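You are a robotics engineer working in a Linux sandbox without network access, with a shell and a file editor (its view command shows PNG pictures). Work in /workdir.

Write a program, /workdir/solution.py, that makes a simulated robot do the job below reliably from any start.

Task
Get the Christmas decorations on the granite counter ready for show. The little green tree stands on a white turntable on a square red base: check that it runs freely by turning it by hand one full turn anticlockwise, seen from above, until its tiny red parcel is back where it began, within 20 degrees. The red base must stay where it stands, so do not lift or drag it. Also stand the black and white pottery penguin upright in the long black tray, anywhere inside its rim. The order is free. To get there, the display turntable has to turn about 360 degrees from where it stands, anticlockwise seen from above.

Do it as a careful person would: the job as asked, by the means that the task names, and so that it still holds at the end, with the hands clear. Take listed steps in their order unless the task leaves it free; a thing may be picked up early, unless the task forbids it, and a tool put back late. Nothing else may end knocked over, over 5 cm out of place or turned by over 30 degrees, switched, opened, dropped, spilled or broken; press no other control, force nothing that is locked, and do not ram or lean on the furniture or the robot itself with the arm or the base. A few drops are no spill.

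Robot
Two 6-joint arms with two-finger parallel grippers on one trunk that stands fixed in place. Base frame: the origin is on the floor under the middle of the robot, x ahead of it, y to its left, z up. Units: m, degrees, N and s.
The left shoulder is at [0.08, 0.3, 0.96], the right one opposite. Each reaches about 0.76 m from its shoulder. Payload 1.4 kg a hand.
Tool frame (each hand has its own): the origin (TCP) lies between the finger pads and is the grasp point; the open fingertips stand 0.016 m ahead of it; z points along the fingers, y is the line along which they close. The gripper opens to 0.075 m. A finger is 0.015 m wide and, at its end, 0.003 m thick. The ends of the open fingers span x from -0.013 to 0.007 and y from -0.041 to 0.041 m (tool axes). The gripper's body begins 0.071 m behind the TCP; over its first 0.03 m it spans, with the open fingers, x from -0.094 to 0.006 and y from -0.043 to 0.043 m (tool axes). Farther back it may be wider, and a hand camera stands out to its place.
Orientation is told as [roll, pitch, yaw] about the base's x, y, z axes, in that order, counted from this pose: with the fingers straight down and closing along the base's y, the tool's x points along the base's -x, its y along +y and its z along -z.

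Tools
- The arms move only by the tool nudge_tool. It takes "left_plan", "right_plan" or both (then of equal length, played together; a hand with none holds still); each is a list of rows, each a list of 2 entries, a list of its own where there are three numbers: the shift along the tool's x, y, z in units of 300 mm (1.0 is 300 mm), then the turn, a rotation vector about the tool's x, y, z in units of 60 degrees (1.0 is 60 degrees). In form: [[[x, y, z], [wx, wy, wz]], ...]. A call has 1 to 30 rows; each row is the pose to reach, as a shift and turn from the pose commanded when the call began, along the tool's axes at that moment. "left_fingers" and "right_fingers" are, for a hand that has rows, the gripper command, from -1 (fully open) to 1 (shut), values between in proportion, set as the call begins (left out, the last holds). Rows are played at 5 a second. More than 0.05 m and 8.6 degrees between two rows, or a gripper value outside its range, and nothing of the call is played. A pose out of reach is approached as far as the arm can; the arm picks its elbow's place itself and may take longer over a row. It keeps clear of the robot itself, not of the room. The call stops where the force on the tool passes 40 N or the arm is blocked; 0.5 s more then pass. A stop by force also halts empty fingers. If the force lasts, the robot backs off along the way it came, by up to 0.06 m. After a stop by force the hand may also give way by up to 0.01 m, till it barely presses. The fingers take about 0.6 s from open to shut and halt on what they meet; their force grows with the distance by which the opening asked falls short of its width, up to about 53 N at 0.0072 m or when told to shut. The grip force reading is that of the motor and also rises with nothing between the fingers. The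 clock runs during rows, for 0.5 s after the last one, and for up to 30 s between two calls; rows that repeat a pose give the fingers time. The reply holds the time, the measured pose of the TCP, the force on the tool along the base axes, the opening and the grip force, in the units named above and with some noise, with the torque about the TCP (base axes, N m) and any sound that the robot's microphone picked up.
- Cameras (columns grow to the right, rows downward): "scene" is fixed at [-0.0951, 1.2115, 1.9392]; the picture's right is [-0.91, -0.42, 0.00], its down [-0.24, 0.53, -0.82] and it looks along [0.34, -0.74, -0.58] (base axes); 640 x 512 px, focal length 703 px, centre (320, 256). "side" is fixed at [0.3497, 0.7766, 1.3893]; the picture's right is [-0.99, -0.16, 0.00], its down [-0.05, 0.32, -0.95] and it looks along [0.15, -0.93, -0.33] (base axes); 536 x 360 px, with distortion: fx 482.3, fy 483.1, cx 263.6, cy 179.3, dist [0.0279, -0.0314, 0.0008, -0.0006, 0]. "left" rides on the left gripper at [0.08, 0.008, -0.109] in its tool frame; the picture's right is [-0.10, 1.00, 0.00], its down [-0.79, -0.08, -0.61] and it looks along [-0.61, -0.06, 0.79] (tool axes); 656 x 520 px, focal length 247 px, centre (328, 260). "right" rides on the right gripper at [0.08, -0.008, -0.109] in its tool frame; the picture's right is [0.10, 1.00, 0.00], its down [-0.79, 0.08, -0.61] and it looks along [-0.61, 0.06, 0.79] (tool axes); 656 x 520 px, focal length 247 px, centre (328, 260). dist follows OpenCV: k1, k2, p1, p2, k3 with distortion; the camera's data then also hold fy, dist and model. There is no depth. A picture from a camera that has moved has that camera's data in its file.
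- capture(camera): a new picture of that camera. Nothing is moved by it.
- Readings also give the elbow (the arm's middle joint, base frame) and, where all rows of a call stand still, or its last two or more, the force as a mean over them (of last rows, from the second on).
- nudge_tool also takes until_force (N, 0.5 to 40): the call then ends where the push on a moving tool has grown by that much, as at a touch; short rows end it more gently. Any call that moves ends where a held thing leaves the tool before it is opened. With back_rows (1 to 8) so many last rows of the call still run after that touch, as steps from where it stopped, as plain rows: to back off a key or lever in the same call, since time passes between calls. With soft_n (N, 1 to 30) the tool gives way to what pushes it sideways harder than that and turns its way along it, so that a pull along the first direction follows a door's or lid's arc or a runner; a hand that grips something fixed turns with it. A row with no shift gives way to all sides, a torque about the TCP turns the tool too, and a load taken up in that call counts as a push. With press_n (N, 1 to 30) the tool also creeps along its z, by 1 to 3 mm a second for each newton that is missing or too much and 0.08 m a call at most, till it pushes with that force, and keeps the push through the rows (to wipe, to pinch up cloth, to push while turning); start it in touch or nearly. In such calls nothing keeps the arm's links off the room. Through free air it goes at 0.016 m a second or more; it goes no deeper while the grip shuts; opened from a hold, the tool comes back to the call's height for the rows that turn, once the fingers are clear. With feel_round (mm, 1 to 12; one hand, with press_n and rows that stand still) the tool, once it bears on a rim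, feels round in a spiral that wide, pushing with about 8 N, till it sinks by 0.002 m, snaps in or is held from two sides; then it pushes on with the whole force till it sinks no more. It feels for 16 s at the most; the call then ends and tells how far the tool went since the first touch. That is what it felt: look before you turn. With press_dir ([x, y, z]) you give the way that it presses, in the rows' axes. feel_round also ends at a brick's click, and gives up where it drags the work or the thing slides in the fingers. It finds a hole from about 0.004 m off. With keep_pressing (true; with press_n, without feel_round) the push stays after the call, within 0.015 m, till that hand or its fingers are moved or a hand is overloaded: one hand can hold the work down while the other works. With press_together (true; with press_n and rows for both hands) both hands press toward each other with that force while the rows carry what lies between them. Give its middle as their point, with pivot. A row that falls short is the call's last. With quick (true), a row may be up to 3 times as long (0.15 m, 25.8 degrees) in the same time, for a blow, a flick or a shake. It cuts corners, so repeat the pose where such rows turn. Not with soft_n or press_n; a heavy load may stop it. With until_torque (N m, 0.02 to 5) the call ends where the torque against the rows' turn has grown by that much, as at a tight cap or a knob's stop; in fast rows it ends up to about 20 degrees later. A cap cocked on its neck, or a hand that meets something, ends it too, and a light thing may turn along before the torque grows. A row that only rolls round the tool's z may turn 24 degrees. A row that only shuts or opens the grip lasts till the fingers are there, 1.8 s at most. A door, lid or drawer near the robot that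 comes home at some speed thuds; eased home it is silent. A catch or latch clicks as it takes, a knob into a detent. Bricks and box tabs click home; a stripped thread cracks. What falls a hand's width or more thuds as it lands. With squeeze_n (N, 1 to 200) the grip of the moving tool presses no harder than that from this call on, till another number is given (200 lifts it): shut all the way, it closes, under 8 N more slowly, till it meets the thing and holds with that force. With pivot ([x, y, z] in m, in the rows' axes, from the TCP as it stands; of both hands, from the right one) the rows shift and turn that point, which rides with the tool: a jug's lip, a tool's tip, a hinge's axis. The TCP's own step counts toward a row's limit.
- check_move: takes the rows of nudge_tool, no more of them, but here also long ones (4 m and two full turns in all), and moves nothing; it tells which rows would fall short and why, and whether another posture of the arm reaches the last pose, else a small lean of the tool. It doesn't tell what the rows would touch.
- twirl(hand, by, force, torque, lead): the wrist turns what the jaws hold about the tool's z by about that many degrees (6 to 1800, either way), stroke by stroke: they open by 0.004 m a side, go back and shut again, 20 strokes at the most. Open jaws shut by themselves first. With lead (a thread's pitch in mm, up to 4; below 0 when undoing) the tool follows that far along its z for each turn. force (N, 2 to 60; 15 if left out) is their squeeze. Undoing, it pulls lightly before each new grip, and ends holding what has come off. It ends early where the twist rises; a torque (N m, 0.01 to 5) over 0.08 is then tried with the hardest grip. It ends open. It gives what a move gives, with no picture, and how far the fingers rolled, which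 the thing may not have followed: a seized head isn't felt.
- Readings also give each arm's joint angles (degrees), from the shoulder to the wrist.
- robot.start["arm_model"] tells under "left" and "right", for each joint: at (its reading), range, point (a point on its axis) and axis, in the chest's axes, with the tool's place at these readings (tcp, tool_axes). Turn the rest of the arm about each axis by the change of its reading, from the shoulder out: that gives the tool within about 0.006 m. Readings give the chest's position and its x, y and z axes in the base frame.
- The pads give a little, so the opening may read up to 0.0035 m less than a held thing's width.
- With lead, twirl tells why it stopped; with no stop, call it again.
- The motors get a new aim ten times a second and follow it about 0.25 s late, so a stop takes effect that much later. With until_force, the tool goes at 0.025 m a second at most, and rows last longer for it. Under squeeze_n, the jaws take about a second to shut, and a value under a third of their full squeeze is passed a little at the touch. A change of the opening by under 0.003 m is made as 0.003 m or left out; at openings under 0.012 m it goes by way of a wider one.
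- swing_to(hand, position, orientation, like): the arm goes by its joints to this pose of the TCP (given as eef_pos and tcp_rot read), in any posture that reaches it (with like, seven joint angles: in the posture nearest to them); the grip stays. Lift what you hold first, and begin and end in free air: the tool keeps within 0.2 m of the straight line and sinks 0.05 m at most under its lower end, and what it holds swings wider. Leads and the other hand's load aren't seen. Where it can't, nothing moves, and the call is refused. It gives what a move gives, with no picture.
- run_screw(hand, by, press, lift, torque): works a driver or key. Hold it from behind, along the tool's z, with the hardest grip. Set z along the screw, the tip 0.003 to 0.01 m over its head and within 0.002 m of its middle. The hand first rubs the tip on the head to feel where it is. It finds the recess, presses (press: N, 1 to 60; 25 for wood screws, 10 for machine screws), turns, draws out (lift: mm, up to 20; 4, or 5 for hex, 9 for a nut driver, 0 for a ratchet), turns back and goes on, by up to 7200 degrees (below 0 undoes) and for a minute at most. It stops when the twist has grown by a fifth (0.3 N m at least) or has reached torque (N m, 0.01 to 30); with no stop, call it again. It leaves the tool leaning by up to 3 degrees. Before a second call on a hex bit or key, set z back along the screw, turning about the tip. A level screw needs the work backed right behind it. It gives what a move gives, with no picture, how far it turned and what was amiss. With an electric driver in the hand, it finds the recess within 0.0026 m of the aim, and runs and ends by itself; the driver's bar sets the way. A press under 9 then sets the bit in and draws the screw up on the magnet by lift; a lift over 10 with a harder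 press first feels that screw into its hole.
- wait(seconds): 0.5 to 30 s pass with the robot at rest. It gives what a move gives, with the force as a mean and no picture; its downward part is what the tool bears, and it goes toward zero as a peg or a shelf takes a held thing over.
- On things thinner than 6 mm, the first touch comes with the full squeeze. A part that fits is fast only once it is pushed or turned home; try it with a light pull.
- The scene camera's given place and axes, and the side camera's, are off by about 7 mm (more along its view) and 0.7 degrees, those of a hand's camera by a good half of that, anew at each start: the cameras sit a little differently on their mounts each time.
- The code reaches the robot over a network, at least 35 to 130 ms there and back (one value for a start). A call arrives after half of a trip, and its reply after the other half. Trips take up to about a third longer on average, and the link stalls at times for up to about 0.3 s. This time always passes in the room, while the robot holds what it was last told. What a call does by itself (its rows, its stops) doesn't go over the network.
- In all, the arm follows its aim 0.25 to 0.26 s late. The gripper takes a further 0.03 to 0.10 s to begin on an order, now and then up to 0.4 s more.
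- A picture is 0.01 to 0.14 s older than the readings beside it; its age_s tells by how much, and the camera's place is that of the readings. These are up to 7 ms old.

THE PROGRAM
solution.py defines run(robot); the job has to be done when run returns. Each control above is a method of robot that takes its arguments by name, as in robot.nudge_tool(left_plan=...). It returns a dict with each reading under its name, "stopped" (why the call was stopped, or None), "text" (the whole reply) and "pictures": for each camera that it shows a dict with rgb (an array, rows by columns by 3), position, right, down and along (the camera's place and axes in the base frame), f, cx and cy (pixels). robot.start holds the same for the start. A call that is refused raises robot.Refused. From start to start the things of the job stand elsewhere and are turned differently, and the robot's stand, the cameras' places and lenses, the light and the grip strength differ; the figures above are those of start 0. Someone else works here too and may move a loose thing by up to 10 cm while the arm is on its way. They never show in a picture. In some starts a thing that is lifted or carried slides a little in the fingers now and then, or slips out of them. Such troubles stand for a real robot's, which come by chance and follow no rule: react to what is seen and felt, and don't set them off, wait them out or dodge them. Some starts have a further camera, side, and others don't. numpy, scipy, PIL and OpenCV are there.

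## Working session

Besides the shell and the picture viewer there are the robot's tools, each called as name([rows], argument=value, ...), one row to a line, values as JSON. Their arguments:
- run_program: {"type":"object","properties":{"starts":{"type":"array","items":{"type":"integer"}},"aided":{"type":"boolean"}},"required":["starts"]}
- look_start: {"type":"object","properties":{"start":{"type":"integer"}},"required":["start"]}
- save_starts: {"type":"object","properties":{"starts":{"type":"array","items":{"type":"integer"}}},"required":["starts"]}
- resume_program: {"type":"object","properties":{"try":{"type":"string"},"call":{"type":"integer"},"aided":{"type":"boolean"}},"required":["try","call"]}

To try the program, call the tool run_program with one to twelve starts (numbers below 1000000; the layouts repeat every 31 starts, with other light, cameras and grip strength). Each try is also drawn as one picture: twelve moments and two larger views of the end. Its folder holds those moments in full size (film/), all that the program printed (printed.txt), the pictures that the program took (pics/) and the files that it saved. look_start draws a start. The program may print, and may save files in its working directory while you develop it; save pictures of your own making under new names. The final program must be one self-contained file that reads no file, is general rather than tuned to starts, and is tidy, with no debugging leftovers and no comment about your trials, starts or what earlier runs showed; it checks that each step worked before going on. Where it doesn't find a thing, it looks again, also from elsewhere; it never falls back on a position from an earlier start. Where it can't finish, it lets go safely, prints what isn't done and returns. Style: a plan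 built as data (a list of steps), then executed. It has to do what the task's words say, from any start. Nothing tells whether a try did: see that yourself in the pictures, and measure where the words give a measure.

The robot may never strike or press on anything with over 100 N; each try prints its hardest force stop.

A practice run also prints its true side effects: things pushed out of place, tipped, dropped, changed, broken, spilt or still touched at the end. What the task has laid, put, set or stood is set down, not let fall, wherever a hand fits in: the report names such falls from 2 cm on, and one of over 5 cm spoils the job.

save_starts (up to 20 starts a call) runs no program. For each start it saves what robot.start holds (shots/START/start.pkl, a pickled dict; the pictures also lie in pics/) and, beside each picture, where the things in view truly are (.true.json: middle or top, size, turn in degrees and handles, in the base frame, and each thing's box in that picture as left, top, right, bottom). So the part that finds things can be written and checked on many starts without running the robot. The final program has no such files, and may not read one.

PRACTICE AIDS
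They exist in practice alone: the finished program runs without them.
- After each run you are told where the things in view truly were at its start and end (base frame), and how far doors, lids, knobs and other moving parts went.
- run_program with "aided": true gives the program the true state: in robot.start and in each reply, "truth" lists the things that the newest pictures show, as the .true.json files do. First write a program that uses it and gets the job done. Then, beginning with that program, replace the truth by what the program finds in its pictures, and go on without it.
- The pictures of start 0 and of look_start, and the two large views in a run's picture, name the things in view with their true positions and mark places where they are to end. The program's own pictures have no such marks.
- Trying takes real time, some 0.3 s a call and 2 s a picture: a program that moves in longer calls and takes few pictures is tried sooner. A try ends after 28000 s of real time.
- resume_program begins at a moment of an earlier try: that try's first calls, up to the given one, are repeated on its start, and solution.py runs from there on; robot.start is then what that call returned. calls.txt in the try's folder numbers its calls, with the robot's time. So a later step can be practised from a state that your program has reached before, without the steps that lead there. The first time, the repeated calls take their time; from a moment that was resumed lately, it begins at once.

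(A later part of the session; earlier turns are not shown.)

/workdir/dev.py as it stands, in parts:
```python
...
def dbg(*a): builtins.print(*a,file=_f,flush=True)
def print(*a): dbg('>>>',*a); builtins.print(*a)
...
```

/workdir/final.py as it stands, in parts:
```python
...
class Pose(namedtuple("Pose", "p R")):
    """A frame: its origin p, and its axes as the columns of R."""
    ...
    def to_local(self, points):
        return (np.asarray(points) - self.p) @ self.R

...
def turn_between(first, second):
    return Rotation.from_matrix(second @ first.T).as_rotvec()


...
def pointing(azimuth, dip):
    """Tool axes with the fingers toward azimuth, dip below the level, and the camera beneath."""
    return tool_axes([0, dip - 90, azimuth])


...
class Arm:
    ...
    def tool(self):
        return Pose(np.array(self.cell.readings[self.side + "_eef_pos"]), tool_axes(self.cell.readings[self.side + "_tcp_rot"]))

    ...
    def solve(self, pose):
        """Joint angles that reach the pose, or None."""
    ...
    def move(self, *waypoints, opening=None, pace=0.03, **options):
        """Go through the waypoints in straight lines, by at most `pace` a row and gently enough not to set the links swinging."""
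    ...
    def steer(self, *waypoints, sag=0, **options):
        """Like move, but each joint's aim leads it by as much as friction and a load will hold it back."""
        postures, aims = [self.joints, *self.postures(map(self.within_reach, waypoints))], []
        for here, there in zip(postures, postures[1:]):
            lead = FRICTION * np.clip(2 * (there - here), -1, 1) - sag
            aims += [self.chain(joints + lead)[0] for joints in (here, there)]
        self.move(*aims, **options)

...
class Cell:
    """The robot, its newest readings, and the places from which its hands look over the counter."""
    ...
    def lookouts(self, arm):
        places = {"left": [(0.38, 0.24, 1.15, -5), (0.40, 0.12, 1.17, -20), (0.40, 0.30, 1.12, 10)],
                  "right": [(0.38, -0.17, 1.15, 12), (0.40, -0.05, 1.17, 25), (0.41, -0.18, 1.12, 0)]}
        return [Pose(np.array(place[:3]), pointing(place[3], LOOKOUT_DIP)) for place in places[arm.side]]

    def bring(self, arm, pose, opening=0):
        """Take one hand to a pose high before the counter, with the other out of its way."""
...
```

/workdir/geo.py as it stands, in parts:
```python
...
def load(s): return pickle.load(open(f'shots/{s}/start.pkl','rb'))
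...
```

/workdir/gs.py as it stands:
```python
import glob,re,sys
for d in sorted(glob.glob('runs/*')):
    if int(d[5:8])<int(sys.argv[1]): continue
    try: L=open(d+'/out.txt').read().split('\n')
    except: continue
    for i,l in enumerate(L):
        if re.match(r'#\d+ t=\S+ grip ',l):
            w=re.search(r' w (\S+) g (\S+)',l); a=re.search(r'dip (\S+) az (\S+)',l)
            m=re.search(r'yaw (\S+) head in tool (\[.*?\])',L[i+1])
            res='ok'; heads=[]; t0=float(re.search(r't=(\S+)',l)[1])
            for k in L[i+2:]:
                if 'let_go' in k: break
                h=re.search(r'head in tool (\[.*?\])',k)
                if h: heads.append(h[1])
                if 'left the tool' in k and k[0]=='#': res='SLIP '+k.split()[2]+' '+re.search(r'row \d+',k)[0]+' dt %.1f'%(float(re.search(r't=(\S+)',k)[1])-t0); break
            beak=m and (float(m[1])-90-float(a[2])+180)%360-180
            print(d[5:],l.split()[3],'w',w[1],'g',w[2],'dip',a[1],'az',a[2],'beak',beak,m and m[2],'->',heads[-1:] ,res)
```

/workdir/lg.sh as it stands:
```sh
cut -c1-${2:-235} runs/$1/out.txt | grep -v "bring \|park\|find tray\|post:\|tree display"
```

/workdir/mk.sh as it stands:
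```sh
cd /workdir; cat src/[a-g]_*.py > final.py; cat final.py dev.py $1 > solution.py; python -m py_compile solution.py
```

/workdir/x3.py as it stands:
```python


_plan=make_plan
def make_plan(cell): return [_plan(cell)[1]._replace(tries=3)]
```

```bash
cd /workdir; sh lg.sh 046_start243 230 | grep -n "" | sed -n '/survey\|GRASP/,$p' | grep "GRASP\|>>>\|reach_head\|penguin:" | cut -d: -f2- | head -70; python gs.py 46
```

```text
    GRASP right az 12 dip 1 short 0.013 gaps [ -1. 234.   1.   8. 256.  -3.] sides (0.024, 0.0375) penguin [ 0.7701 -0.0186  0.9627] yaw 209 place [ 0.6156 -0.0515  0.9587] post [-0.007 -0.058  0.   ]
    find penguin: [ 0.7639 -0.0147  0.9605] tilt 1 q 0.90 l 0.88 yaw -153 head in tool [-109.5  -28.5  308. ] | true None None None
    GRASP right az 18 dip 1 short 0.026 gaps [ -1. 238.  -2.   8. 258.  -5.] sides (0.024, 0.0375) penguin [ 0.7718 -0.0131  0.956 ] yaw 205 place [ 0.6083 -0.0662  0.9636] post [-0.009 -0.058  0.002]
    find penguin: [ 0.7496 -0.0102  0.9566] tilt 4 q 0.93 l 0.68 yaw -156 head in tool [ 33.2 -11.8 123.5] | true None None None
    GRASP right az 6 dip 7 short 0.013 gaps [  6. 224.   2.   8. 249.   2.] sides (0.024, 0.0375) penguin [ 0.7496 -0.0102  0.9566] yaw 204 place [ 0.5875 -0.0272  0.9498] post [-0.009 -0.058 -0.   ]
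    follow penguin: NONE | true None None None
    find penguin: [0.7805 0.0604 0.96  ] tilt 3 q 0.96 l 0.76 yaw -151 head in tool [ 21.4  46.4 108.6] | true None None None
>>> Approach: the penguin is no longer where it stood.
    find penguin: [0.8131 0.0462 0.9658] tilt 2 q 0.98 l 0.85 yaw -144 head in tool [-254.8  127.5  398.5] | true None None None
    GRASP left az -12 dip 1 short 0.042 gaps [-20. 110.  66.   8. 141.  76.] sides (0.0375, 0.0375) penguin [0.8153 0.0472 0.9658] yaw 214 place [0.6142 0.0899 0.9594] post [-0.055 -0.124 -0.001]
    find penguin: [0.7887 0.062  0.9062] tilt 4 q 0.95 l 0.69 yaw -151 head in tool [-89.7  56.5 363.5] | true None None None
    GRASP left az -42 dip 1 short 0.007 gaps [  1.  20.  60.   8. 117.  80.] sides (0.0375, 0.0375) penguin [0.7711 0.0626 0.9187] yaw 207 place [0.589  0.1339 0.9227] post [-0.053 -0.117 -0.005]
    find penguin: [0.7893 0.0559 0.9185] tilt 2 q 0.95 l 0.48 yaw -152 head in tool [ -3.4  12.7 148.8] | true None None None
    GRASP left az -30 dip 1 short 0.022 gaps [-21.  66.  63.   8. 118.  79.] sides (0.0375, 0.0375) penguin [0.7893 0.0559 0.9185] yaw 208 place [0.6075 0.1269 0.9301] post [-0.053 -0.117 -0.001]
    follow penguin: [0.793  0.0576 0.9188] tilt 3 q 0.89 l 0.39 yaw -151 head in tool [34.   1.9 76.8] | true None None None
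    GRASP left az -30 dip 1 short 0.026 gaps [-21.  64.  65.   8. 117.  80.] sides (0.0375, 0.0375) penguin [0.793  0.0576 0.9188] yaw 209 place [0.6112 0.1286 0.9303] post [-0.053 -0.117 -0.003]
    follow penguin: NONE | true None None None
    find penguin: NONE | true None None None
>>> Approach: the penguin is no longer where it stood.
    find penguin: [0.8085 0.0447 0.9663] tilt 1 q 1.00 l 0.91 yaw -147 head in tool [-256.6  124.9  394.8] | true None None None
    GRASP left az -18 dip 1 short 0.042 gaps [-19.  82.  71.   8. 119.  81.] sides (0.0375, 0.0375) penguin [0.8172 0.0479 0.9654] yaw 213 place [0.6145 0.1108 0.9595] post [-0.056 -0.125 -0.   ]
    find penguin: [0.7871 0.0615 0.9055] tilt 5 q 0.97 l 0.75 yaw -150 head in tool [-91.4  43.8 366.1] | true None None None
    GRASP left az -24 dip 10 short 0.013 gaps [ -1.  87.  57.   8. 116.  80.] sides (0.0375, 0.0375) penguin [0.774  0.0616 0.9156] yaw 207 place [0.5918 0.1349 0.9195] post [-0.055 -0.117 -0.003]
    find penguin: [0.79   0.0606 0.9158] tilt 4 q 0.94 l 0.53 yaw -152 head in tool [ -7.5   7.  154.9] | true None None None
    GRASP left az -12 dip 1 short 0.022 gaps [-21. 122.  56.   8. 149.  74.] sides (0.0375, 0.0375) penguin [0.79   0.0606 0.9158] yaw 208 place [0.6065 0.0991 0.9303] post [-0.055 -0.117 -0.002]
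    follow penguin: [0.7897 0.0608 0.9192] tilt 3 q 0.89 l 0.42 yaw -151 head in tool [41.8 -0.5 70.9] | true None None None
    GRASP left az -12 dip 1 short 0.019 gaps [-21. 123.  56.   8. 149.  74.] sides (0.0375, 0.0375) penguin [0.7897 0.0608 0.9192] yaw 209 place [0.6061 0.0994 0.9307] post [-0.055 -0.117 -0.003]
    follow penguin: [0.792  0.0636 0.9216] tilt 4 q 0.88 l 0.42 yaw -151 head in tool [43.9  2.1 34.8] | true None None None
    GRASP left az -12 dip 1 short 0.026 gaps [-19. 122.  57.   8. 149.  74.] sides (0.0375, 0.0375) penguin [0.792  0.0636 0.9216] yaw 209 place [0.6085 0.1021 0.9353] post [-0.055 -0.117 -0.003]
>>> Approach: the penguin is out of the left arm's reach.
    find penguin: [0.8255 0.0505 0.9634] tilt 3 q 0.92 l 0.93 yaw 26 head in tool [-251.4  128.9  415. ] | true None None None
    GRASP left az -18 dip 1 short 0.042 gaps [-20.  83.  71.   8. 120.  81.] sides (0.0375, 0.0375) penguin [0.8183 0.0475 0.9653] yaw 20 place [0.6142 0.111  0.9591] post [-0.058 -0.125 -0.   ]
    find penguin: [0.7891 0.0606 0.9046] tilt 4 q 0.97 l 0.73 yaw -151 head in tool [-92.7  41.9 367.5] | true None None None
    GRASP left az -24 dip 10 short 0.013 gaps [ -2.  88.  57.   8. 117.  80.] sides (0.0375, 0.0375) penguin [0.7736 0.0614 0.9155] yaw 207 place [0.5913 0.1348 0.9195] post [-0.055 -0.117 -0.003]
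    find penguin: [0.7901 0.0602 0.9156] tilt 4 q 0.93 l 0.47 yaw -152 head in tool [ -3.6   7.6 157.4] | true None None None
    GRASP left az -18 dip 1 short 0.022 gaps [-21.  98.  58.   8. 130.  78.] sides (0.0375, 0.0375) penguin [0.7901 0.0602 0.9156] yaw 208 place [0.6077 0.119  0.9314] post [-0.055 -0.117 -0.002]
    follow penguin: [0.7916 0.0593 0.9186] tilt 3 q 0.87 l 0.31 yaw -152 head in tool [42.7 -1.5 72.7] | true None None None
    GRASP left az -18 dip 1 short 0.022 gaps [-21.  98.  58.   8. 130.  78.] sides (0.0375, 0.0375) penguin [0.7916 0.0593 0.9186] yaw 208 place [0.609  0.1183 0.9308] post [-0.055 -0.117 -0.003]
    follow penguin: [0.7935 0.0595 0.9213] tilt 3 q 0.80 l 0.43 yaw -152 head in tool [38.7  0.6 36.2] | true None None None
    GRASP left az -18 dip 1 short 0.022 gaps [-21.  98.  58.   8. 130.  78.] sides (0.0375, 0.0375) penguin [0.7935 0.0595 0.9213] yaw 208 place [0.6108 0.1185 0.933 ] post [-0.055 -0.117 -0.003]
#109 t=334.4 reach_head l at [0.773  0.0622 1.045 ] dip 1 az -18 lag [-2.4  0.6 26.4] [-0.6 -1.8  0.3] F [-5.8, 1.9, 3.1] w 0.0749 g 0.1 el 31.1 
>>> Reach head: something holds the hand back.
    find penguin: [0.8203 0.0503 0.9639] tilt 2 q 1.00 l 0.85 yaw -145 head in tool [-259.3  127.4  404.8] | true None None None
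    GRASP left az -12 dip 1 short 0.042 gaps [-17. 110.  67.   8. 141.  77.] sides (0.0375, 0.0375) penguin [0.8154 0.0474 0.9655] yaw 214 place [0.6179 0.0894 0.9592] post [-0.056 -0.124 -0.   ]
    find penguin: [0.7912 0.0616 0.906 ] tilt 4 q 0.99 l 0.78 yaw -150 head in tool [-86.5  56.5 362.6] | true None None None
    GRASP left az -12 dip 16 short 0.013 gaps [  9. 122.  53.   8. 143.  73.] sides (0.0375, 0.0375) penguin [0.7633 0.0642 0.9248] yaw 207 place [0.5862 0.1018 0.9251] post [-0.048 -0.117 -0.008]
    find penguin: [0.7891 0.0638 0.9148] tilt 4 q 0.92 l 0.50 yaw -152 head in tool [  5.8   4.8 174. ] | true None None None
    GRASP left az -12 dip 1 short 0.022 gaps [-15. 116.  55.   8. 143.  73.] sides (0.0375, 0.0375) penguin [0.7891 0.0638 0.9148] yaw 208 place [0.6128 0.1004 0.9327] post [-0.048 -0.117 -0.003]
    follow penguin: [0.7916 0.0641 0.919 ] tilt 3 q 0.90 l 0.45 yaw -151 head in tool [36.5  0.1 74.3] | true None None None
    GRASP left az -12 dip 1 short 0.022 gaps [-15. 116.  55.   8. 143.  73.] sides (0.0375, 0.0375) penguin [0.7916 0.0641 0.919 ] yaw 209 place [0.615  0.1008 0.933 ] post [-0.048 -0.117 -0.005]
    follow penguin: [0.7917 0.0637 0.9212] tilt 4 q 0.86 l 0.51 yaw -151 head in tool [39.2 -0.5 35.5] | true None None None
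    GRASP left az -12 dip 1 short 0.026 gaps [-12. 116.  56.   8. 143.  73.] sides (0.0375, 0.0375) penguin [0.7917 0.0637 0.9212] yaw 209 place [0.6152 0.1002 0.9376] post [-0.048 -0.117 -0.004]
>>> Approach: the penguin is out of the left arm's reach.
    find penguin: [0.8139 0.0467 0.965 ] tilt 2 q 0.98 l 0.80 yaw -147 head in tool [-255.5  125.9  400. ] | true None None None
    GRASP left az -24 dip 1 short 0.042 gaps [-20.  70.  75.   8. 117.  80.] sides (0.0375, 0.0375) penguin [0.8147 0.0469 0.9655] yaw 214 place [0.6178 0.1104 0.9593] post [-0.055 -0.124  0.   ]
    find penguin: [0.7877 0.0617 0.9056] tilt 5 q 1.00 l 0.75 yaw -150 head in tool [-88.8  43.8 364.2] | true None None None
    GRASP left az -12 dip 13 short 0.013 gaps [  4. 173.  53.   8. 180.  73.] sides (0.0375, 0.0375) penguin [0.768  0.0629 0.9199] yaw 207 place [0.5897 0.1007 0.9213] post [-0.052 -0.117 -0.005]
    find penguin: [0.7888 0.0638 0.9156] tilt 4 q 0.92 l 0.55 yaw -152 head in tool [  1.3   6.  164.3] | true None None None
    GRASP left az -24 dip 1 short 0.022 gaps [-22. 127.  61.   8. 148.  80.] sides (0.0375, 0.0375) penguin [0.7888 0.0638 0.9156] yaw 208 place [0.6125 0.1335 0.9344] post [-0.052 -0.117 -0.003]
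    follow penguin: [0.7941 0.0622 0.9193] tilt 3 q 0.89 l 0.22 yaw -151 head in tool [38.7 -0.5 74.6] | true None None None
    GRASP left az -24 dip 1 short 0.022 gaps [-22. 127.  61.   8. 148.  80.] sides (0.0375, 0.0375) penguin [0.7941 0.0622 0.9193] yaw 209 place [0.6174 0.1323 0.9311] post [-0.052 -0.117 -0.004]
    follow penguin: [0.7941 0.0594 0.9214] tilt 3 q 0.86 l 0.34 yaw -151 head in tool [38.8 -2.  36.3] | true None None None
    GRASP left az -24 dip 1 short 0.026 gaps [-21. 127.  62.   8. 147.  80.] sides (0.0375, 0.0375) penguin [0.7941 0.0594 0.9214] yaw 209 place [0.6175 0.1293 0.9345] post [-0.052 -0.117 -0.005]
>>> Approach: the penguin is out of the left arm's reach.
    find penguin: [0.805  0.043  0.9673] tilt 2 q 1.00 l 0.88 yaw -142 head in tool [-245.9  123.2  394.6] | true None None None
    GRASP left az -12 dip 1 short 0.042 gaps [-17. 107.  65.   8. 138.  75.] sides (0.0375, 0.0375) penguin [0.8149 0.0468 0.966 ] yaw 215 place [0.6175 0.0887 0.9595] post [-0.054 -0.124 -0.001]
    find penguin: [0.7866 0.0623 0.9079] tilt 4 q 0.96 l 0.80 yaw -150 head in tool [-84.8  55.9 358.2] | true None None None
    GRASP left az -18 dip 16 short 0.013 gaps [  8. 100.  54.   8. 123.  76.] sides (0.0375, 0.0375) penguin [0.7649 0.0637 0.924 ] yaw 207 place [0.5882 0.121  0.9251] post [-0.05  -0.117 -0.007]
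    find penguin: [0.7903 0.0625 0.9151] tilt 4 q 0.93 l 0.48 yaw -152 head in tool [  6.2  11.  170.8] | true None None None
    GRASP left az -12 dip 1 short 0.022 gaps [-16. 116.  55.   8. 143.  73.] sides (0.0375, 0.0375) penguin [0.7903 0.0625 0.9151] yaw 208 place [0.6137 0.0992 0.9319] post [-0.05  -0.117 -0.003]
046_start241 r w 0.0533 g 12.1 dip 23 az 8 beak 94.0 [-0.9 -6.5 -0.5] -> ['[ 0.8 -5.8 -3. ]'] ok
046_start242 r w 0.0531 g 15.0 dip 17 az -6 beak 85.0 [-6.4 -5.7 -3.6] -> ['[-6.5 -5.6 -3.6]'] ok
046_start244 l w 0.0414 g 14.5 dip 22 az -29 beak 29.0 [-1.8  0.8  2.5] -> ['[-2.   0.1  4.9]'] ok
046_start245 l w 0.0416 g 15.4 dip 27 az -4 beak 76.0 [-2.9  0.3  4.7] -> ['[-2.3  0.8  4.8]'] ok
046_start246 r w 0.0445 g 14.6 dip 26 az 6 beak 145.0 [-6.2 -0.1  2.2] -> ['[ 3.1 -0.1  2.3]'] ok
046_start247 r w 0.0416 g 13.4 dip 23 az 18 beak -34.0 [-3.2 -0.4  0.5] -> ['[-3.8  0.4  1.6]'] ok
046_start248 r w 0.0416 g 12.3 dip 21 az 11 beak -20.0 [-4.5  0.8 -2.1] -> ['[-4.8  3.   1.2]'] ok
046_start249 r w 0.041 g 15.0 dip 22 az -4 beak 154.0 [-5.1  0.4 -2.8] -> ['[-4.9  0.5 -2.9]'] ok
046_start250 r w 0.0416 g 13.3 dip 20 az -0 beak 178.0 [-0.6  0.1  2. ] -> ['[-0.6  0.6  2.8]'] ok
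046_start251 r w 0.0449 g 14.9 dip 21 az 19 beak 141.0 [-8.1  0.1 -2. ] -> ['[-8.6  0.5  0.9]'] ok
046_start252 l w 0.0416 g 14.5 dip 22 az -17 beak 176.0 [-1.5  0.3  1.5] -> ['[-2.7 -0.1  4.7]'] ok
```

View /workdir/runs/046_start243/film.png

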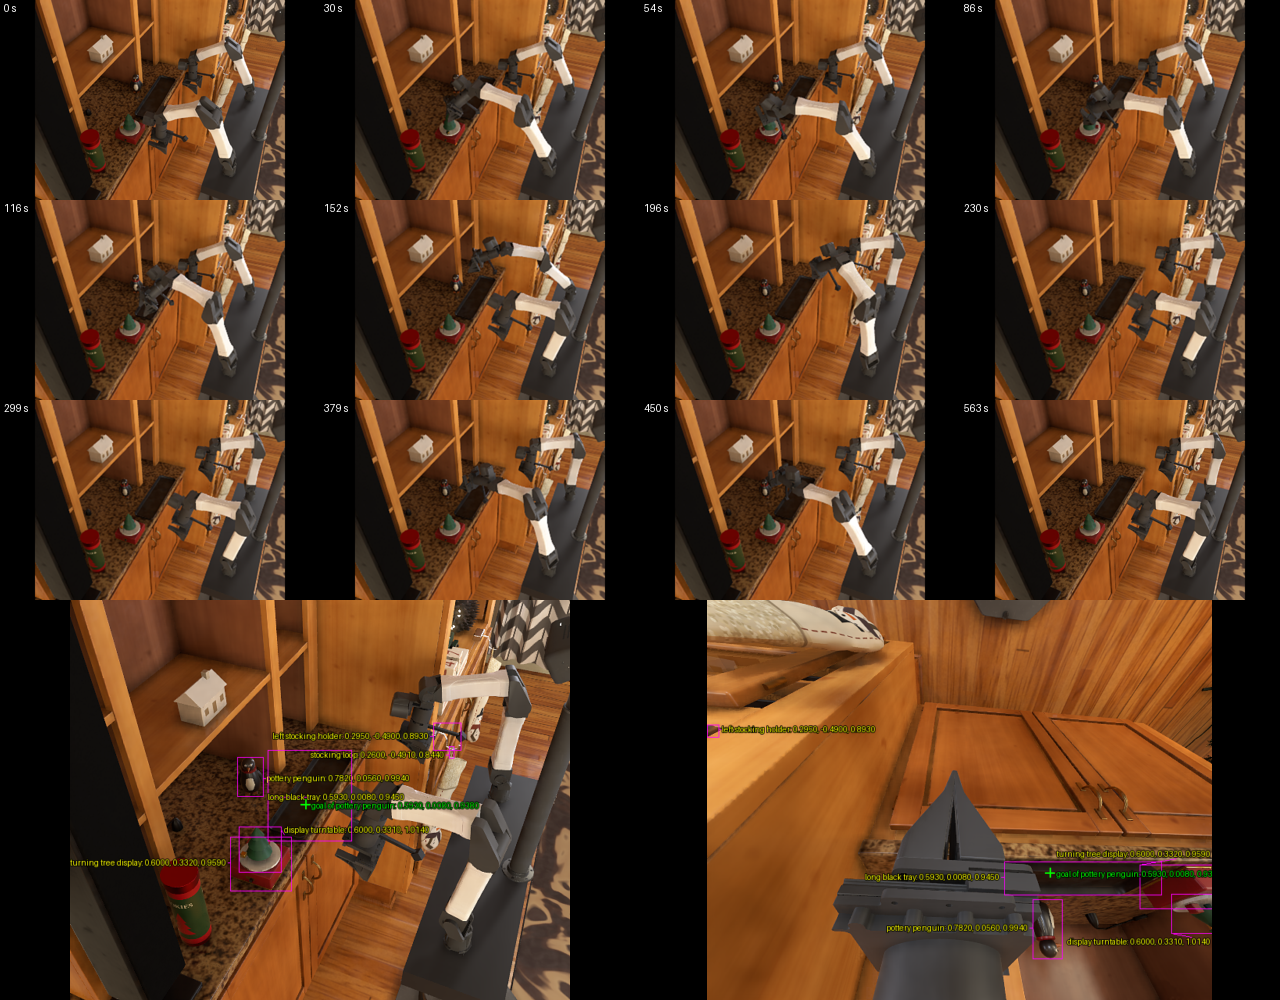

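```bash
cd /workdir; grep -H " el " runs/*/out.txt | awk '{for(i=1;i<=NF;i++) if($i=="el" && $(i+1)+0<28) print}' | cut -c6-200 | sed 's/out.txt://' | awk 'NR%2==0' | head -50; python - <<'E'
import pickle,numpy as np
s=pickle.load(open('/workdir/runs/046_start243/start.pkl','rb'))
m=s['arm_model']['left']
for k in m: print(k,np.round(np.array(m[k]),4).tolist())
E
```

```text
008_start16/#79 t=160.3 withdraw/let_go l at [0.6625 0.182  1.131 ] dip 21 az 21 lag [-1.2  2.   4.3] [-0.4 -0.3  0. ] F [-4.0, 1.3, -1.3] w 0.0657 g 0.0 el 19.0 
008_start7/#68 t=125.8 withdraw/lift r at [ 0.7268 -0.1685  1.1437] dip 12 az 3 lag [-1.5  0.4  7.3] [ 0.3 -0.7  0.1] F [-3.0, -0.5, -0.6] w 0.0 g 41.9 el 17.7 
008_start7/#130 t=229.7 withdraw/lift r at [ 0.7256 -0.1621  1.1376] dip 13 az 13 lag [-3.   0.1 10.3] [ 0.1 -0.8  0.1] F [-2.2, -0.3, -1.1] w 0.0 g 41.7 el 17.6 
009_start26/#53 t=93.6 withdraw l at [0.5512 0.2895 1.1195] dip 39 az 46 lag [-1.3 -0.4 -2.1] [-0.   0.7 -0.2] F [3.5, -0.4, 1.5] w 0.075 g 0.1 el 17.4 
009_start26/#70 t=140.6 survey/bring l at [0.4419 0.0696 1.1811] dip 45 az -17 lag [-2.   1.1  2.4] [-0.4  0.1  0.1] F [1.4, -0.2, 2.5] w 0.0002 g 0.0 el 24.2 
009_start26/#94 t=205.4 survey/bring l at [0.4484 0.0651 1.1747] dip 45 az -17 lag [ 1.1 -2.1 -1.6] [-0.2  0.4  0.1] F [3.3, -3.8, 2.5] w 0.0 g 0.1 el 22.2 
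009_start26/#118 t=270.2 survey/bring l at [0.4459 0.0691 1.1782] dip 45 az -17 lag [-1.1  1.8  1.9] [-0.6  0.1  0.2] F [2.3, -1.8, 4.3] w 0.0 g 45.2 el 26.5 
011_start2/#24 t=54.6 lift r at [0.6892 0.0135 1.0323] dip 21 az 18 lag [ -2.4  -1.  -41.9] [-2.5  5.   0.2] F [9.6, 4.3, -0.2] w 0.0413 g 29.3 el 20.5 
011_start7/#13 t=28.5 withdraw/let_go r at [ 0.7142 -0.1651  1.0497] dip 28 az 11 lag [-0.6  4.1  0.3] [0.1 0.  0.6] F [-15.9, -0.9, 14.0] w 0.0638 g 0.1 el 14.2 
011_start7/#26 t=55.9 withdraw/let_go r at [ 0.7138 -0.1666  1.0532] dip 28 az 10 lag [-0.5  3.   0.1] [0.1 0.  0.1] F [-17.3, -1.5, 14.1] w 0.0643 g 0.0 el 18.0 
011_start7/#39 t=85.8 withdraw/let_go r at [ 0.7134 -0.165   1.0521] dip 28 az 10 lag [-0.5  4.2  0.5] [0.  0.  0.2] F [-14.7, -1.3, 14.7] w 0.0643 g 0.2 el 20.6 
012_start10/#19 t=41.9 withdraw/let_go l at [ 0.6888 -0.0053  1.0967] dip 14 az -30 lag [ 0.  -0.5 -1.4] [0.1 0.2 0.1] F [2.8, -2.1, 1.0] w 0.0702 g 0.1 el 24.1 
012_start13/#16 t=37.2 lift l at [0.7289 0.0554 1.0623] dip 11 az 0 lag [ -2.6  -0.2 -17.9] [ 1.1  3.  -0.1] F [-3.6, 2.6, -1.8] w 0.0412 g 30.4 el 19.1 
012_start25/#26 t=61.6 lift r at [ 0.7592 -0.0892  1.0651] dip 9 az 12 lag [ -2.5  -0.7 -19.8] [-0.9  3.4  0.1] F [-5.5, -1.5, -2.3] w 0.0515 g 26.0 el 24.3 
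012_start5/#30 t=74.9 lift l at [0.7397 0.0104 1.0336] dip 9 az -30 lag [  1.5  -0.  -46.3] [2.4 5.  0. ] F [-3.3, 2.1, -4.4] w 0.0412 g 28.7 el 23.2 
012_start5/#34 t=78.3 withdraw/carry l at [0.7359 0.0126 1.0671] dip 7 az -30 lag [ -1.5   2.  -26.4] [1.6 4.1 0.1] F [1.7, -1.6, -0.7] w 0.0412 g 28.4 el 21.1 
012_start7/#14 t=30.2 lift r at [ 0.7304 -0.1639  1.072 ] dip 21 az 7 lag [ -4.8   0.3 -17.2] [-0.3  3.   0.1] F [-5.4, -1.0, -2.7] w 0.041 g 26.9 el 21.7 
013_start21/#14 t=41.7 lift/bring_foot r at [ 0.7212 -0.1296  1.076 ] dip 21 az 12 lag [ -5.6  -0.5 -21.7] [-1.   3.7 -0.3] F [-8.6, -1.7, -3.2] w 0.0529 g 28.2 el 22.0 
013_start26/#30 t=108.0 survey/seek/bring l at [0.4515 0.0721 1.1751] dip 46 az -16 lag [ 0.4  0.6 -2.1] [-0.2  0.8  0.2] F [2.8, -1.2, 1.4] w 0.0 g 42.1 el 17.1 
013_start5/#16 t=48.9 lift/bring_foot l at [ 0.6876 -0.0097  1.0651] dip 17 az -37 lag [ -3.8   1.6 -15.4] [1.  3.  0.2] F [0.8, 0.6, -1.4] w 0.0405 g 26.5 el 22.6 
017_start26/#3 t=132.8  l at [ 0.7463 -0.0019  1.0276] dip 4 az -12 lag [ 0.9 -0.4  4.7] [-0.7 -1.5  0.1] F [3.8, -2.1, 0.8] w 0.0616 g 0.0 el 23.5 
018_start13/#25 t=98.2 approach l at [0.7684 0.1306 1.0713] dip 8 az -6 lag [-2.1  0.8  8.3] [-0.2 -0.9  0.1] F [7.2, -1.4, 1.3] w 0.075 g 0.0 el 25.0 
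018_start13/#31 t=108.4 grip l at [0.7793 0.1253 1.0356] dip 8 az -6 lag [-0.9  1.8  7.7] [ 0.  -0.4 -0.2] F [1.7, 0.0, 1.3] w 0.0409 g 28.9 el 27.8 
018_start13/#35 t=113.9 lift/bring_foot l at [0.7666 0.1287 1.0755] dip 8 az -6 lag [  2.6   0.6 -45.9] [1.7 5.5 0. ] F [3.4, -0.9, -2.5] w 0.0409 g 29.0 el 21.8 
018_start25/#10 t=41.3 approach r at [ 0.7383 -0.1369  1.0613] dip 19 az 12 lag [ 1.1  1.2 -1.1] [ 0.2 -0.1  0.1] F [-6.3, -1.9, -1.4] w 0.0616 g 0.0 el 20.0 
018_start26/#4 t=15.1 survey/seek/bring r at [ 0.455  -0.0779  1.181 ] dip 44 az 15 lag [-0.2 -0.3  2.4] [ 0.3 -0.4 -0.1] F [-1.6, -0.9, -1.2] w 0.0 g 39.0 el 18.5 
018_start26/#10 t=39.2 approach r at [0.7094 0.0007 1.0973] dip 7 az 12 lag [-2.   0.8 10.3] [ 0.2 -1.5 -0.1] F [-9.8, -4.3, -3.3] w 0.0618 g 0.1 el 25.2 
018_start26/#32 t=114.4 survey/seek/bring l at [0.4555 0.0778 1.1749] dip 46 az -15 lag [-1.1  1.1 -2.5] [-0.1  0.8  0.3] F [2.5, -1.1, 1.1] w 0.0 g 42.1 el 17.0 
018_start5/#12 t=46.3 approach l at [ 0.6855 -0.0057  1.0585] dip 19 az -31 lag [0.1 3.  1.3] [0.1 0.  0. ] F [-6.0, 3.5, -1.9] w 0.075 g 0.1 el 23.0 
018_start5/#18 t=59.8 reach_head l at [ 0.6855 -0.0079  1.0393] dip 21 az -31 lag [-2.2  1.7  5.3] [-0.1 -0.2 -0.1] F [-4.1, 1.0, 0.8] w 0.075 g 0.1 el 23.3 
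018_start5/#35 t=113.2 approach l at [ 0.6813 -0.0055  1.0536] dip 19 az -43 lag [ 0.4  2.2 -3.4] [0.2 0.2 0.1] F [6.2, -3.3, 0.0] w 0.0749 g 0.2 el 19.6 
018_start5/#43 t=131.9 lift/bring_foot l at [ 0.6772 -0.0049  1.0562] dip 19 az -43 lag [ -0.2   1.1 -43.5] [1.8 5.3 0.2] F [-0.1, 0.3, -3.9] w 0.0407 g 26.7 el 24.7 
018_start6/#25 t=93.2 approach r at [0.6821 0.0069 1.044 ] dip 17 az -0 lag [-2.2  1.3 -8.1] [-0.7  1.1 -0.3] F [2.4, 2.6, 1.1] w 0.0671 g 0.1 el 17.5 
018_start7/#10 t=41.0 approach r at [ 0.721  -0.1483  1.0714] dip 22 az 1 lag [-1.   1.9  4.8] [ 0.3 -0.6 -0.3] F [-6.9, -0.3, -2.7] w 0.061 g 0.1 el 21.8 
018_start7/#29 t=98.8 approach r at [ 0.7217 -0.1486  1.0748] dip 21 az 1 lag [-1.6  1.5  8.1] [-0.1 -0.8 -0.1] F [-7.5, -1.6, -2.6] w 0.0614 g 0.1 el 21.9 
018_start7/#36 t=109.0 withdraw/let_go r at [ 0.7374 -0.1544  1.1052] dip 14 az 2 lag [0.  2.4 0.8] [ 0.1 -0.1  0.4] F [0.2, 0.9, 0.7] w 0.0612 g 0.0 el 23.6 
018_start7/#54 t=158.9 lift/bring_foot r at [ 0.736 -0.149  1.093] dip 14 az -5 lag [-1.  -2.4  1.7] [-0.1  0.2 -0. ] F [0.2, 0.3, 0.8] w 0.0362 g 0.0 el 21.3 stopped in row 7 (right hand
020_start26/#4 t=19.8 survey/seek/bring r at [ 0.4552 -0.0782  1.1815] dip 44 az 15 lag [-0.4 -0.3  3.3] [ 0.3 -0.7 -0.1] F [-1.0, -1.9, -0.3] w 0.0 g 39.2 el 18.1 
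020_start5/#18 t=65.8 lift/bring_foot l at [ 0.6836 -0.0063  1.0565] dip 18 az -43 lag [ -3.3   0.8 -23.7] [ 1.1  3.5 -0. ] F [1.0, -1.0, -0.8] w 0.0412 g 28.7 el 22.5 
020_start6/#38 t=168.7 approach l at [0.7502 0.0237 1.0462] dip 6 az -30 lag [ 0.3  1.2 -4.1] [ 0.   0.5 -0. ] F [6.4, -1.5, -1.8] w 0.0664 g 0.0 el 19.1 
020_start7/#16 t=57.5 lift/bring_foot r at [ 0.7273 -0.1587  1.0687] dip 21 az 1 lag [ -3.5  -3.1 -19.2] [-1.1  3.1 -0.3] F [-3.6, -0.7, -1.5] w 0.0406 g 31.5 el 20.0 
022_start6/#26 t=244.1  l at [0.7486 0.0253 1.0498] dip 7 az -30 lag [2.5 2.5 4.8] [-0.4 -0.9 -0.1] F [0.6, 0.0, 0.6] w 0.0664 g 0.1 el 16.1 
022_start6/#44 t=310.4  l at [0.7495 0.0246 1.0348] dip 8 az -30 lag [  2.9   0.5 -10.2] [-0.1  0.4 -0.1] F [5.0, -1.4, 0.4] w 0.0664 g 0.0 el 19.8 
028_start21/#73 t=255.0 withdraw/carry/bring_foot r at [ 0.7419 -0.1243  1.0954] dip 10 az -1 lag [  1.    2.1 -35.3] [-1.5  5.1 -0.3] F [1.9, 1.9, -0.6] w 0.0396 g 28.7 el 24.9 
038_start223/#67 t=167.0 approach l at [0.6814 0.031  1.0563] dip 23 az -36 lag [0.4 2.4 7.4] [-0.  -0.6 -0. ] F [-0.4, 2.2, 0.9] w 0.0614 g 0.0 el 27.9 
046_start243/#77 t=218.4 approach l at [0.7631 0.0681 1.0629] dip 3 az -30 lag [0.  1.6 7.9] [-0.5 -0.3 -0.2] F [4.3, -1.0, 1.2] w 0.0749 g 0.1 el 27.5 
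046_start245/#67 t=175.5 approach l at [0.6649 0.0694 1.0617] dip 28 az -4 lag [-0.5 -3.8  7.2] [-0.6 -0.6  0.1] F [2.2, -1.6, 1.3] w 0.0751 g 0.0 el 27.6 
at [-0.26, 26.48, 0.0, 92.66, 61.58, 89.53, -0.34]
range [[-148.0, 173.0], [-88.0, 118.0], [0.0, 0.0], [2.0, 175.0], [-88.0, 88.0], [2.0, 178.0], [-118.0, 118.0]]
point [[0.06, 0.3, -0.0409], [0.08, 0.3001, 0.0], [0.08, 0.3001, 0.0], [0.1977, 0.3006, 0.2363], [0.4409, 0.3017, 0.1694], [0.4795, 0.3019, 0.0949], [0.4395, 0.3014, 0.0601]]
axis [[0.0, 0.0, -1.0], [-0.0045, 1.0, 0.0], [0.0, 0.0, 0.0], [-0.0045, 1.0, 0.0], [-0.0045, 1.0, 0.0], [0.9999, 0.0045, -0.0127], [0.0126, 0.0082, 0.9999]]Traceback (most recent call last):
    return bound(*args, **kwds)
numpy._core._exceptions._UFuncOutputCastingError: Cannot cast ufunc 'multiply' output from dtype('float64') to dtype('bool') with casting rule 'same_kind'

During handling of the above exception, another exception occurred:

Traceback (most recent call last):
  File "<stdin>", line 4, in <module>
numpy._core._exceptions._UFuncOutputCastingError: Cannot cast ufunc 'multiply' output from dtype('float64') to dtype('bool') with casting rule 'same_kind'
```

```bash
cd /workdir; cat > x14.py <<'E'


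def _run(robot):
    global STRAIGHTEST_ELBOW
    cell=Cell(robot); arm=cell.left
    cell.bring(arm,cell.lookouts(arm)[0])
    az=0; R=pointing(az,10)
    def at(el,z):
        lo,hi=0.6,0.9
        for _ in range(16):
            m=(lo+hi)/2; j=arm.solve(Pose(np.array([m,0.12,z]),R))
            if j is not None and j[2]>el: lo=m
            else: hi=m
        return Pose(np.array([lo,0.12,z]),R)
    STRAIGHTEST_ELBOW=3
    arm.move(at(45,1.12),opening=0.075)
    for el in (30,24,20,16,12,8):
        for z in (1.125,1.085):
            P=at(el,z)
            rows=[[(arm.aim.to_local(P.p)/0.3).tolist(),(np.degrees(arm.aim.R.T@turn_between(arm.aim.R,P.R))/60).tolist()]]
            t=robot.check_move(left_plan=rows)['text']
            arm.steer(P,pace=0.008)
            dbg('el',el,'want',P.p,'err',(1000*(arm.tool.p-P.p)).round(1),'joints',arm.joints,'wanted',arm.solve(P).round(1),t[:200])
E
sh mk.sh x14.py
```

```text
(no output)
```

run_program(starts=[26], aided=true)

```text
start 26: the program ran to its end; ended at 53 s after 27 calls; force stops 0; side effects: none; picture: runs/047_start26/film.png
truly, at the start (base frame, m): display turntable middle [0.6, 0.331, 1.014], turned to 0.0 degrees (shut 0.0, open 360.0); pottery penguin middle [0.738, -0.011, 0.994], turned -157.0 degrees; black tray top [0.59, 0.008, 0.938], turned -89.0 degrees; turning tree display middle [0.6, 0.332, 0.959], turned -90.0 degrees; turning display switch middle [0.595, 0.395, 0.958], slid to 0.0 (shut 0.0, open 0.01); left stocking holder middle [0.295, -0.49, 0.893], turned -90.0 degrees; stocking loop middle [0.26, -0.491, 0.844], turned -91.0 degrees; long black tray middle [0.59, 0.008, 0.945], turned -89.0 degrees; tall cookie tin middle [0.65, 0.577, 1.048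], turned -90.0 degrees; left christmas stocking middle [0.262, -0.488, 0.558], its own corners [[0.299, -0.392, 0.457], [0.246, -0.53, 0.342], [0.217, -0.602, 0.735], [0.262, -0.488, 0.821]], 20% lying open; near cupboard left door middle [0.543, 0.448, 0.509], turned to 0.0 degrees (shut 0.0, open 88.0); near cupboard right door middle [0.543, -0.07, 0.509], turned to 0.0 degrees (shut 0.0, open 88.0)
truly, at the end (base frame, m): display turntable middle [0.6, 0.331, 1.014], turned to 0.0 degrees (shut 0.0, open 360.0); pottery penguin middle [0.738, -0.011, 0.994], turned -157.0 degrees; black tray top [0.59, 0.008, 0.938], turned -89.0 degrees; long black tray middle [0.59, 0.008, 0.945], turned -89.0 degrees; left stocking holder middle [0.295, -0.49, 0.893], turned -90.0 degrees; turning tree display middle [0.6, 0.332, 0.959], turned -90.0 degrees; stocking loop middle [0.26, -0.491, 0.844], turned -91.0 degrees; ceramic cottage middle [0.8, 0.197, 1.354], turned -90.0 degrees; candle snuffer middle [0.9, 0.382, 0.956], turned -90.0 degrees; turning display switch middle [0.595, 0.395, 0.958], slid to 0.0 (shut 0.0, open 0.01); left christmas stocking middle [0.262, -0.488, 0.558], its own corners [[0.299, -0.392, 0.457], [0.246, -0.53, 0.342], [0.217, -0.602, 0.735], [0.262, -0.488, 0.821]], 20% lying open; near cupboard right door middle [0.543, -0.07, 0.509], turned to 0.0 degrees (shut 0.0, open 88.0)
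truly, parts that move: display turntable turns from 0 (shut) to 360 (open) degrees: 0 at the start, 0 to 0 on the way, 0 at the end; turning display switch slides from 0 (shut) to 10 (open) mm: 0 at the start, 0 to 0 on the way, 0 at the end; near cupboard left door turns from 0 (shut) to 88 (open) degrees: 0 at the start, 0 to 0 on the way, 0 at the end; near cupboard right door turns from 0 (shut) to 88 (open) degrees: 0 at the start, 0 to 0 on the way, 0 at the end
```

```bash
cd /workdir; grep "^el" runs/047_start26/out.txt | cut -c1-330
```

```text
el 30 want [0.7233 0.12   1.125 ] err [-0.9 -0.2  0.7] joints [ 19.5  52.5  30.1  18.2 109.    3.8] wanted [ 19.5  52.7  30.   17.9 109.2   3.5] every row is in reach
el 30 want [0.7447 0.12   1.085 ] err [-0.1 -0.8 -0.6] joints [ 18.8  57.5  30.6  12.5 108.2   3.4] wanted [ 18.8  57.7  30.   12.8 108.5   3.4] every row is in reach
el 24 want [0.7275 0.12   1.125 ] err [-0.7 -0.1  1. ] joints [ 19.4  55.5  24.5  20.5 109.    3.5] wanted [ 19.4  55.9  24.   20.7 109.1   3.5] every row is in reach
el 24 want [0.7487 0.12   1.085 ] err [-0.1 -0.8  4.2] joints [ 18.8  60.2  24.9  14.5 108.5   3.4] wanted [ 18.7  60.8  24.   15.7 108.4   3.3] every row is in reach
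el 20 want [0.729 0.12  1.125] err [-3.1  0.4  3.2] joints [ 19.5  57.7  19.2  23.9 109.4   3.5] wanted [ 19.3  57.9  20.   22.6 109.    3.5] every row is in reach
el 20 want [0.7501 0.12   1.085 ] err [ 0.4 -0.9 -8.3] joints [ 18.7  63.1  20.8  17.5 108.3   3.4] wanted [ 18.6  62.9  20.   17.6 108.3   3.3] every row is in reach
el 16 want [0.7299 0.12   1.125 ] err [-2.   0.   2.7] joints [ 19.4  57.9  19.3  23.1 109.    3.5] wanted [ 19.3  59.9  16.   24.6 109.    3.5] every row is in reach
el 16 want [0.751 0.12  1.085] err [ 1.4 -1.   1.3] joints [ 18.5  63.4  19.4  16.8 107.9   3.4] wanted [ 18.6  64.8  16.   19.6 108.3   3.3] every row is in reach
el 12 want [0.7301 0.12   1.125 ] err [-2.6  0.8  3.1] joints [ 19.4  57.9  19.3  23.3 109.2   3.5] wanted [ 19.3  60.9  14.   25.6 109.    3.5] every row is in reach
el 12 want [0.7512 0.12   1.085 ] err [ 0.9 -1.   3.4] joints [ 18.6  63.6  18.6  17.2 108.3   3.4] wanted [ 18.6  65.9  14.   20.6 108.3   3.3] every row is in reach
el 8 want [0.7301 0.12   1.125 ] err [-2.5  1.1  2.9] joints [ 19.3  57.6  20.   23.  109.1   3.5] wanted [ 19.3  60.9  14.   25.6 109.    3.5] every row is in reach
el 8 want [0.7512 0.12   1.085 ] err [-0.1 -0.4 18.6] joints [ 18.6  63.9  16.   17.8 108.1   3.4] wanted [ 18.6  65.9  14.   20.6 108.3   3.3] every row is in reach
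```

```bash
cd /workdir; sh mk.sh x3.py
```

```text
(no output)
```

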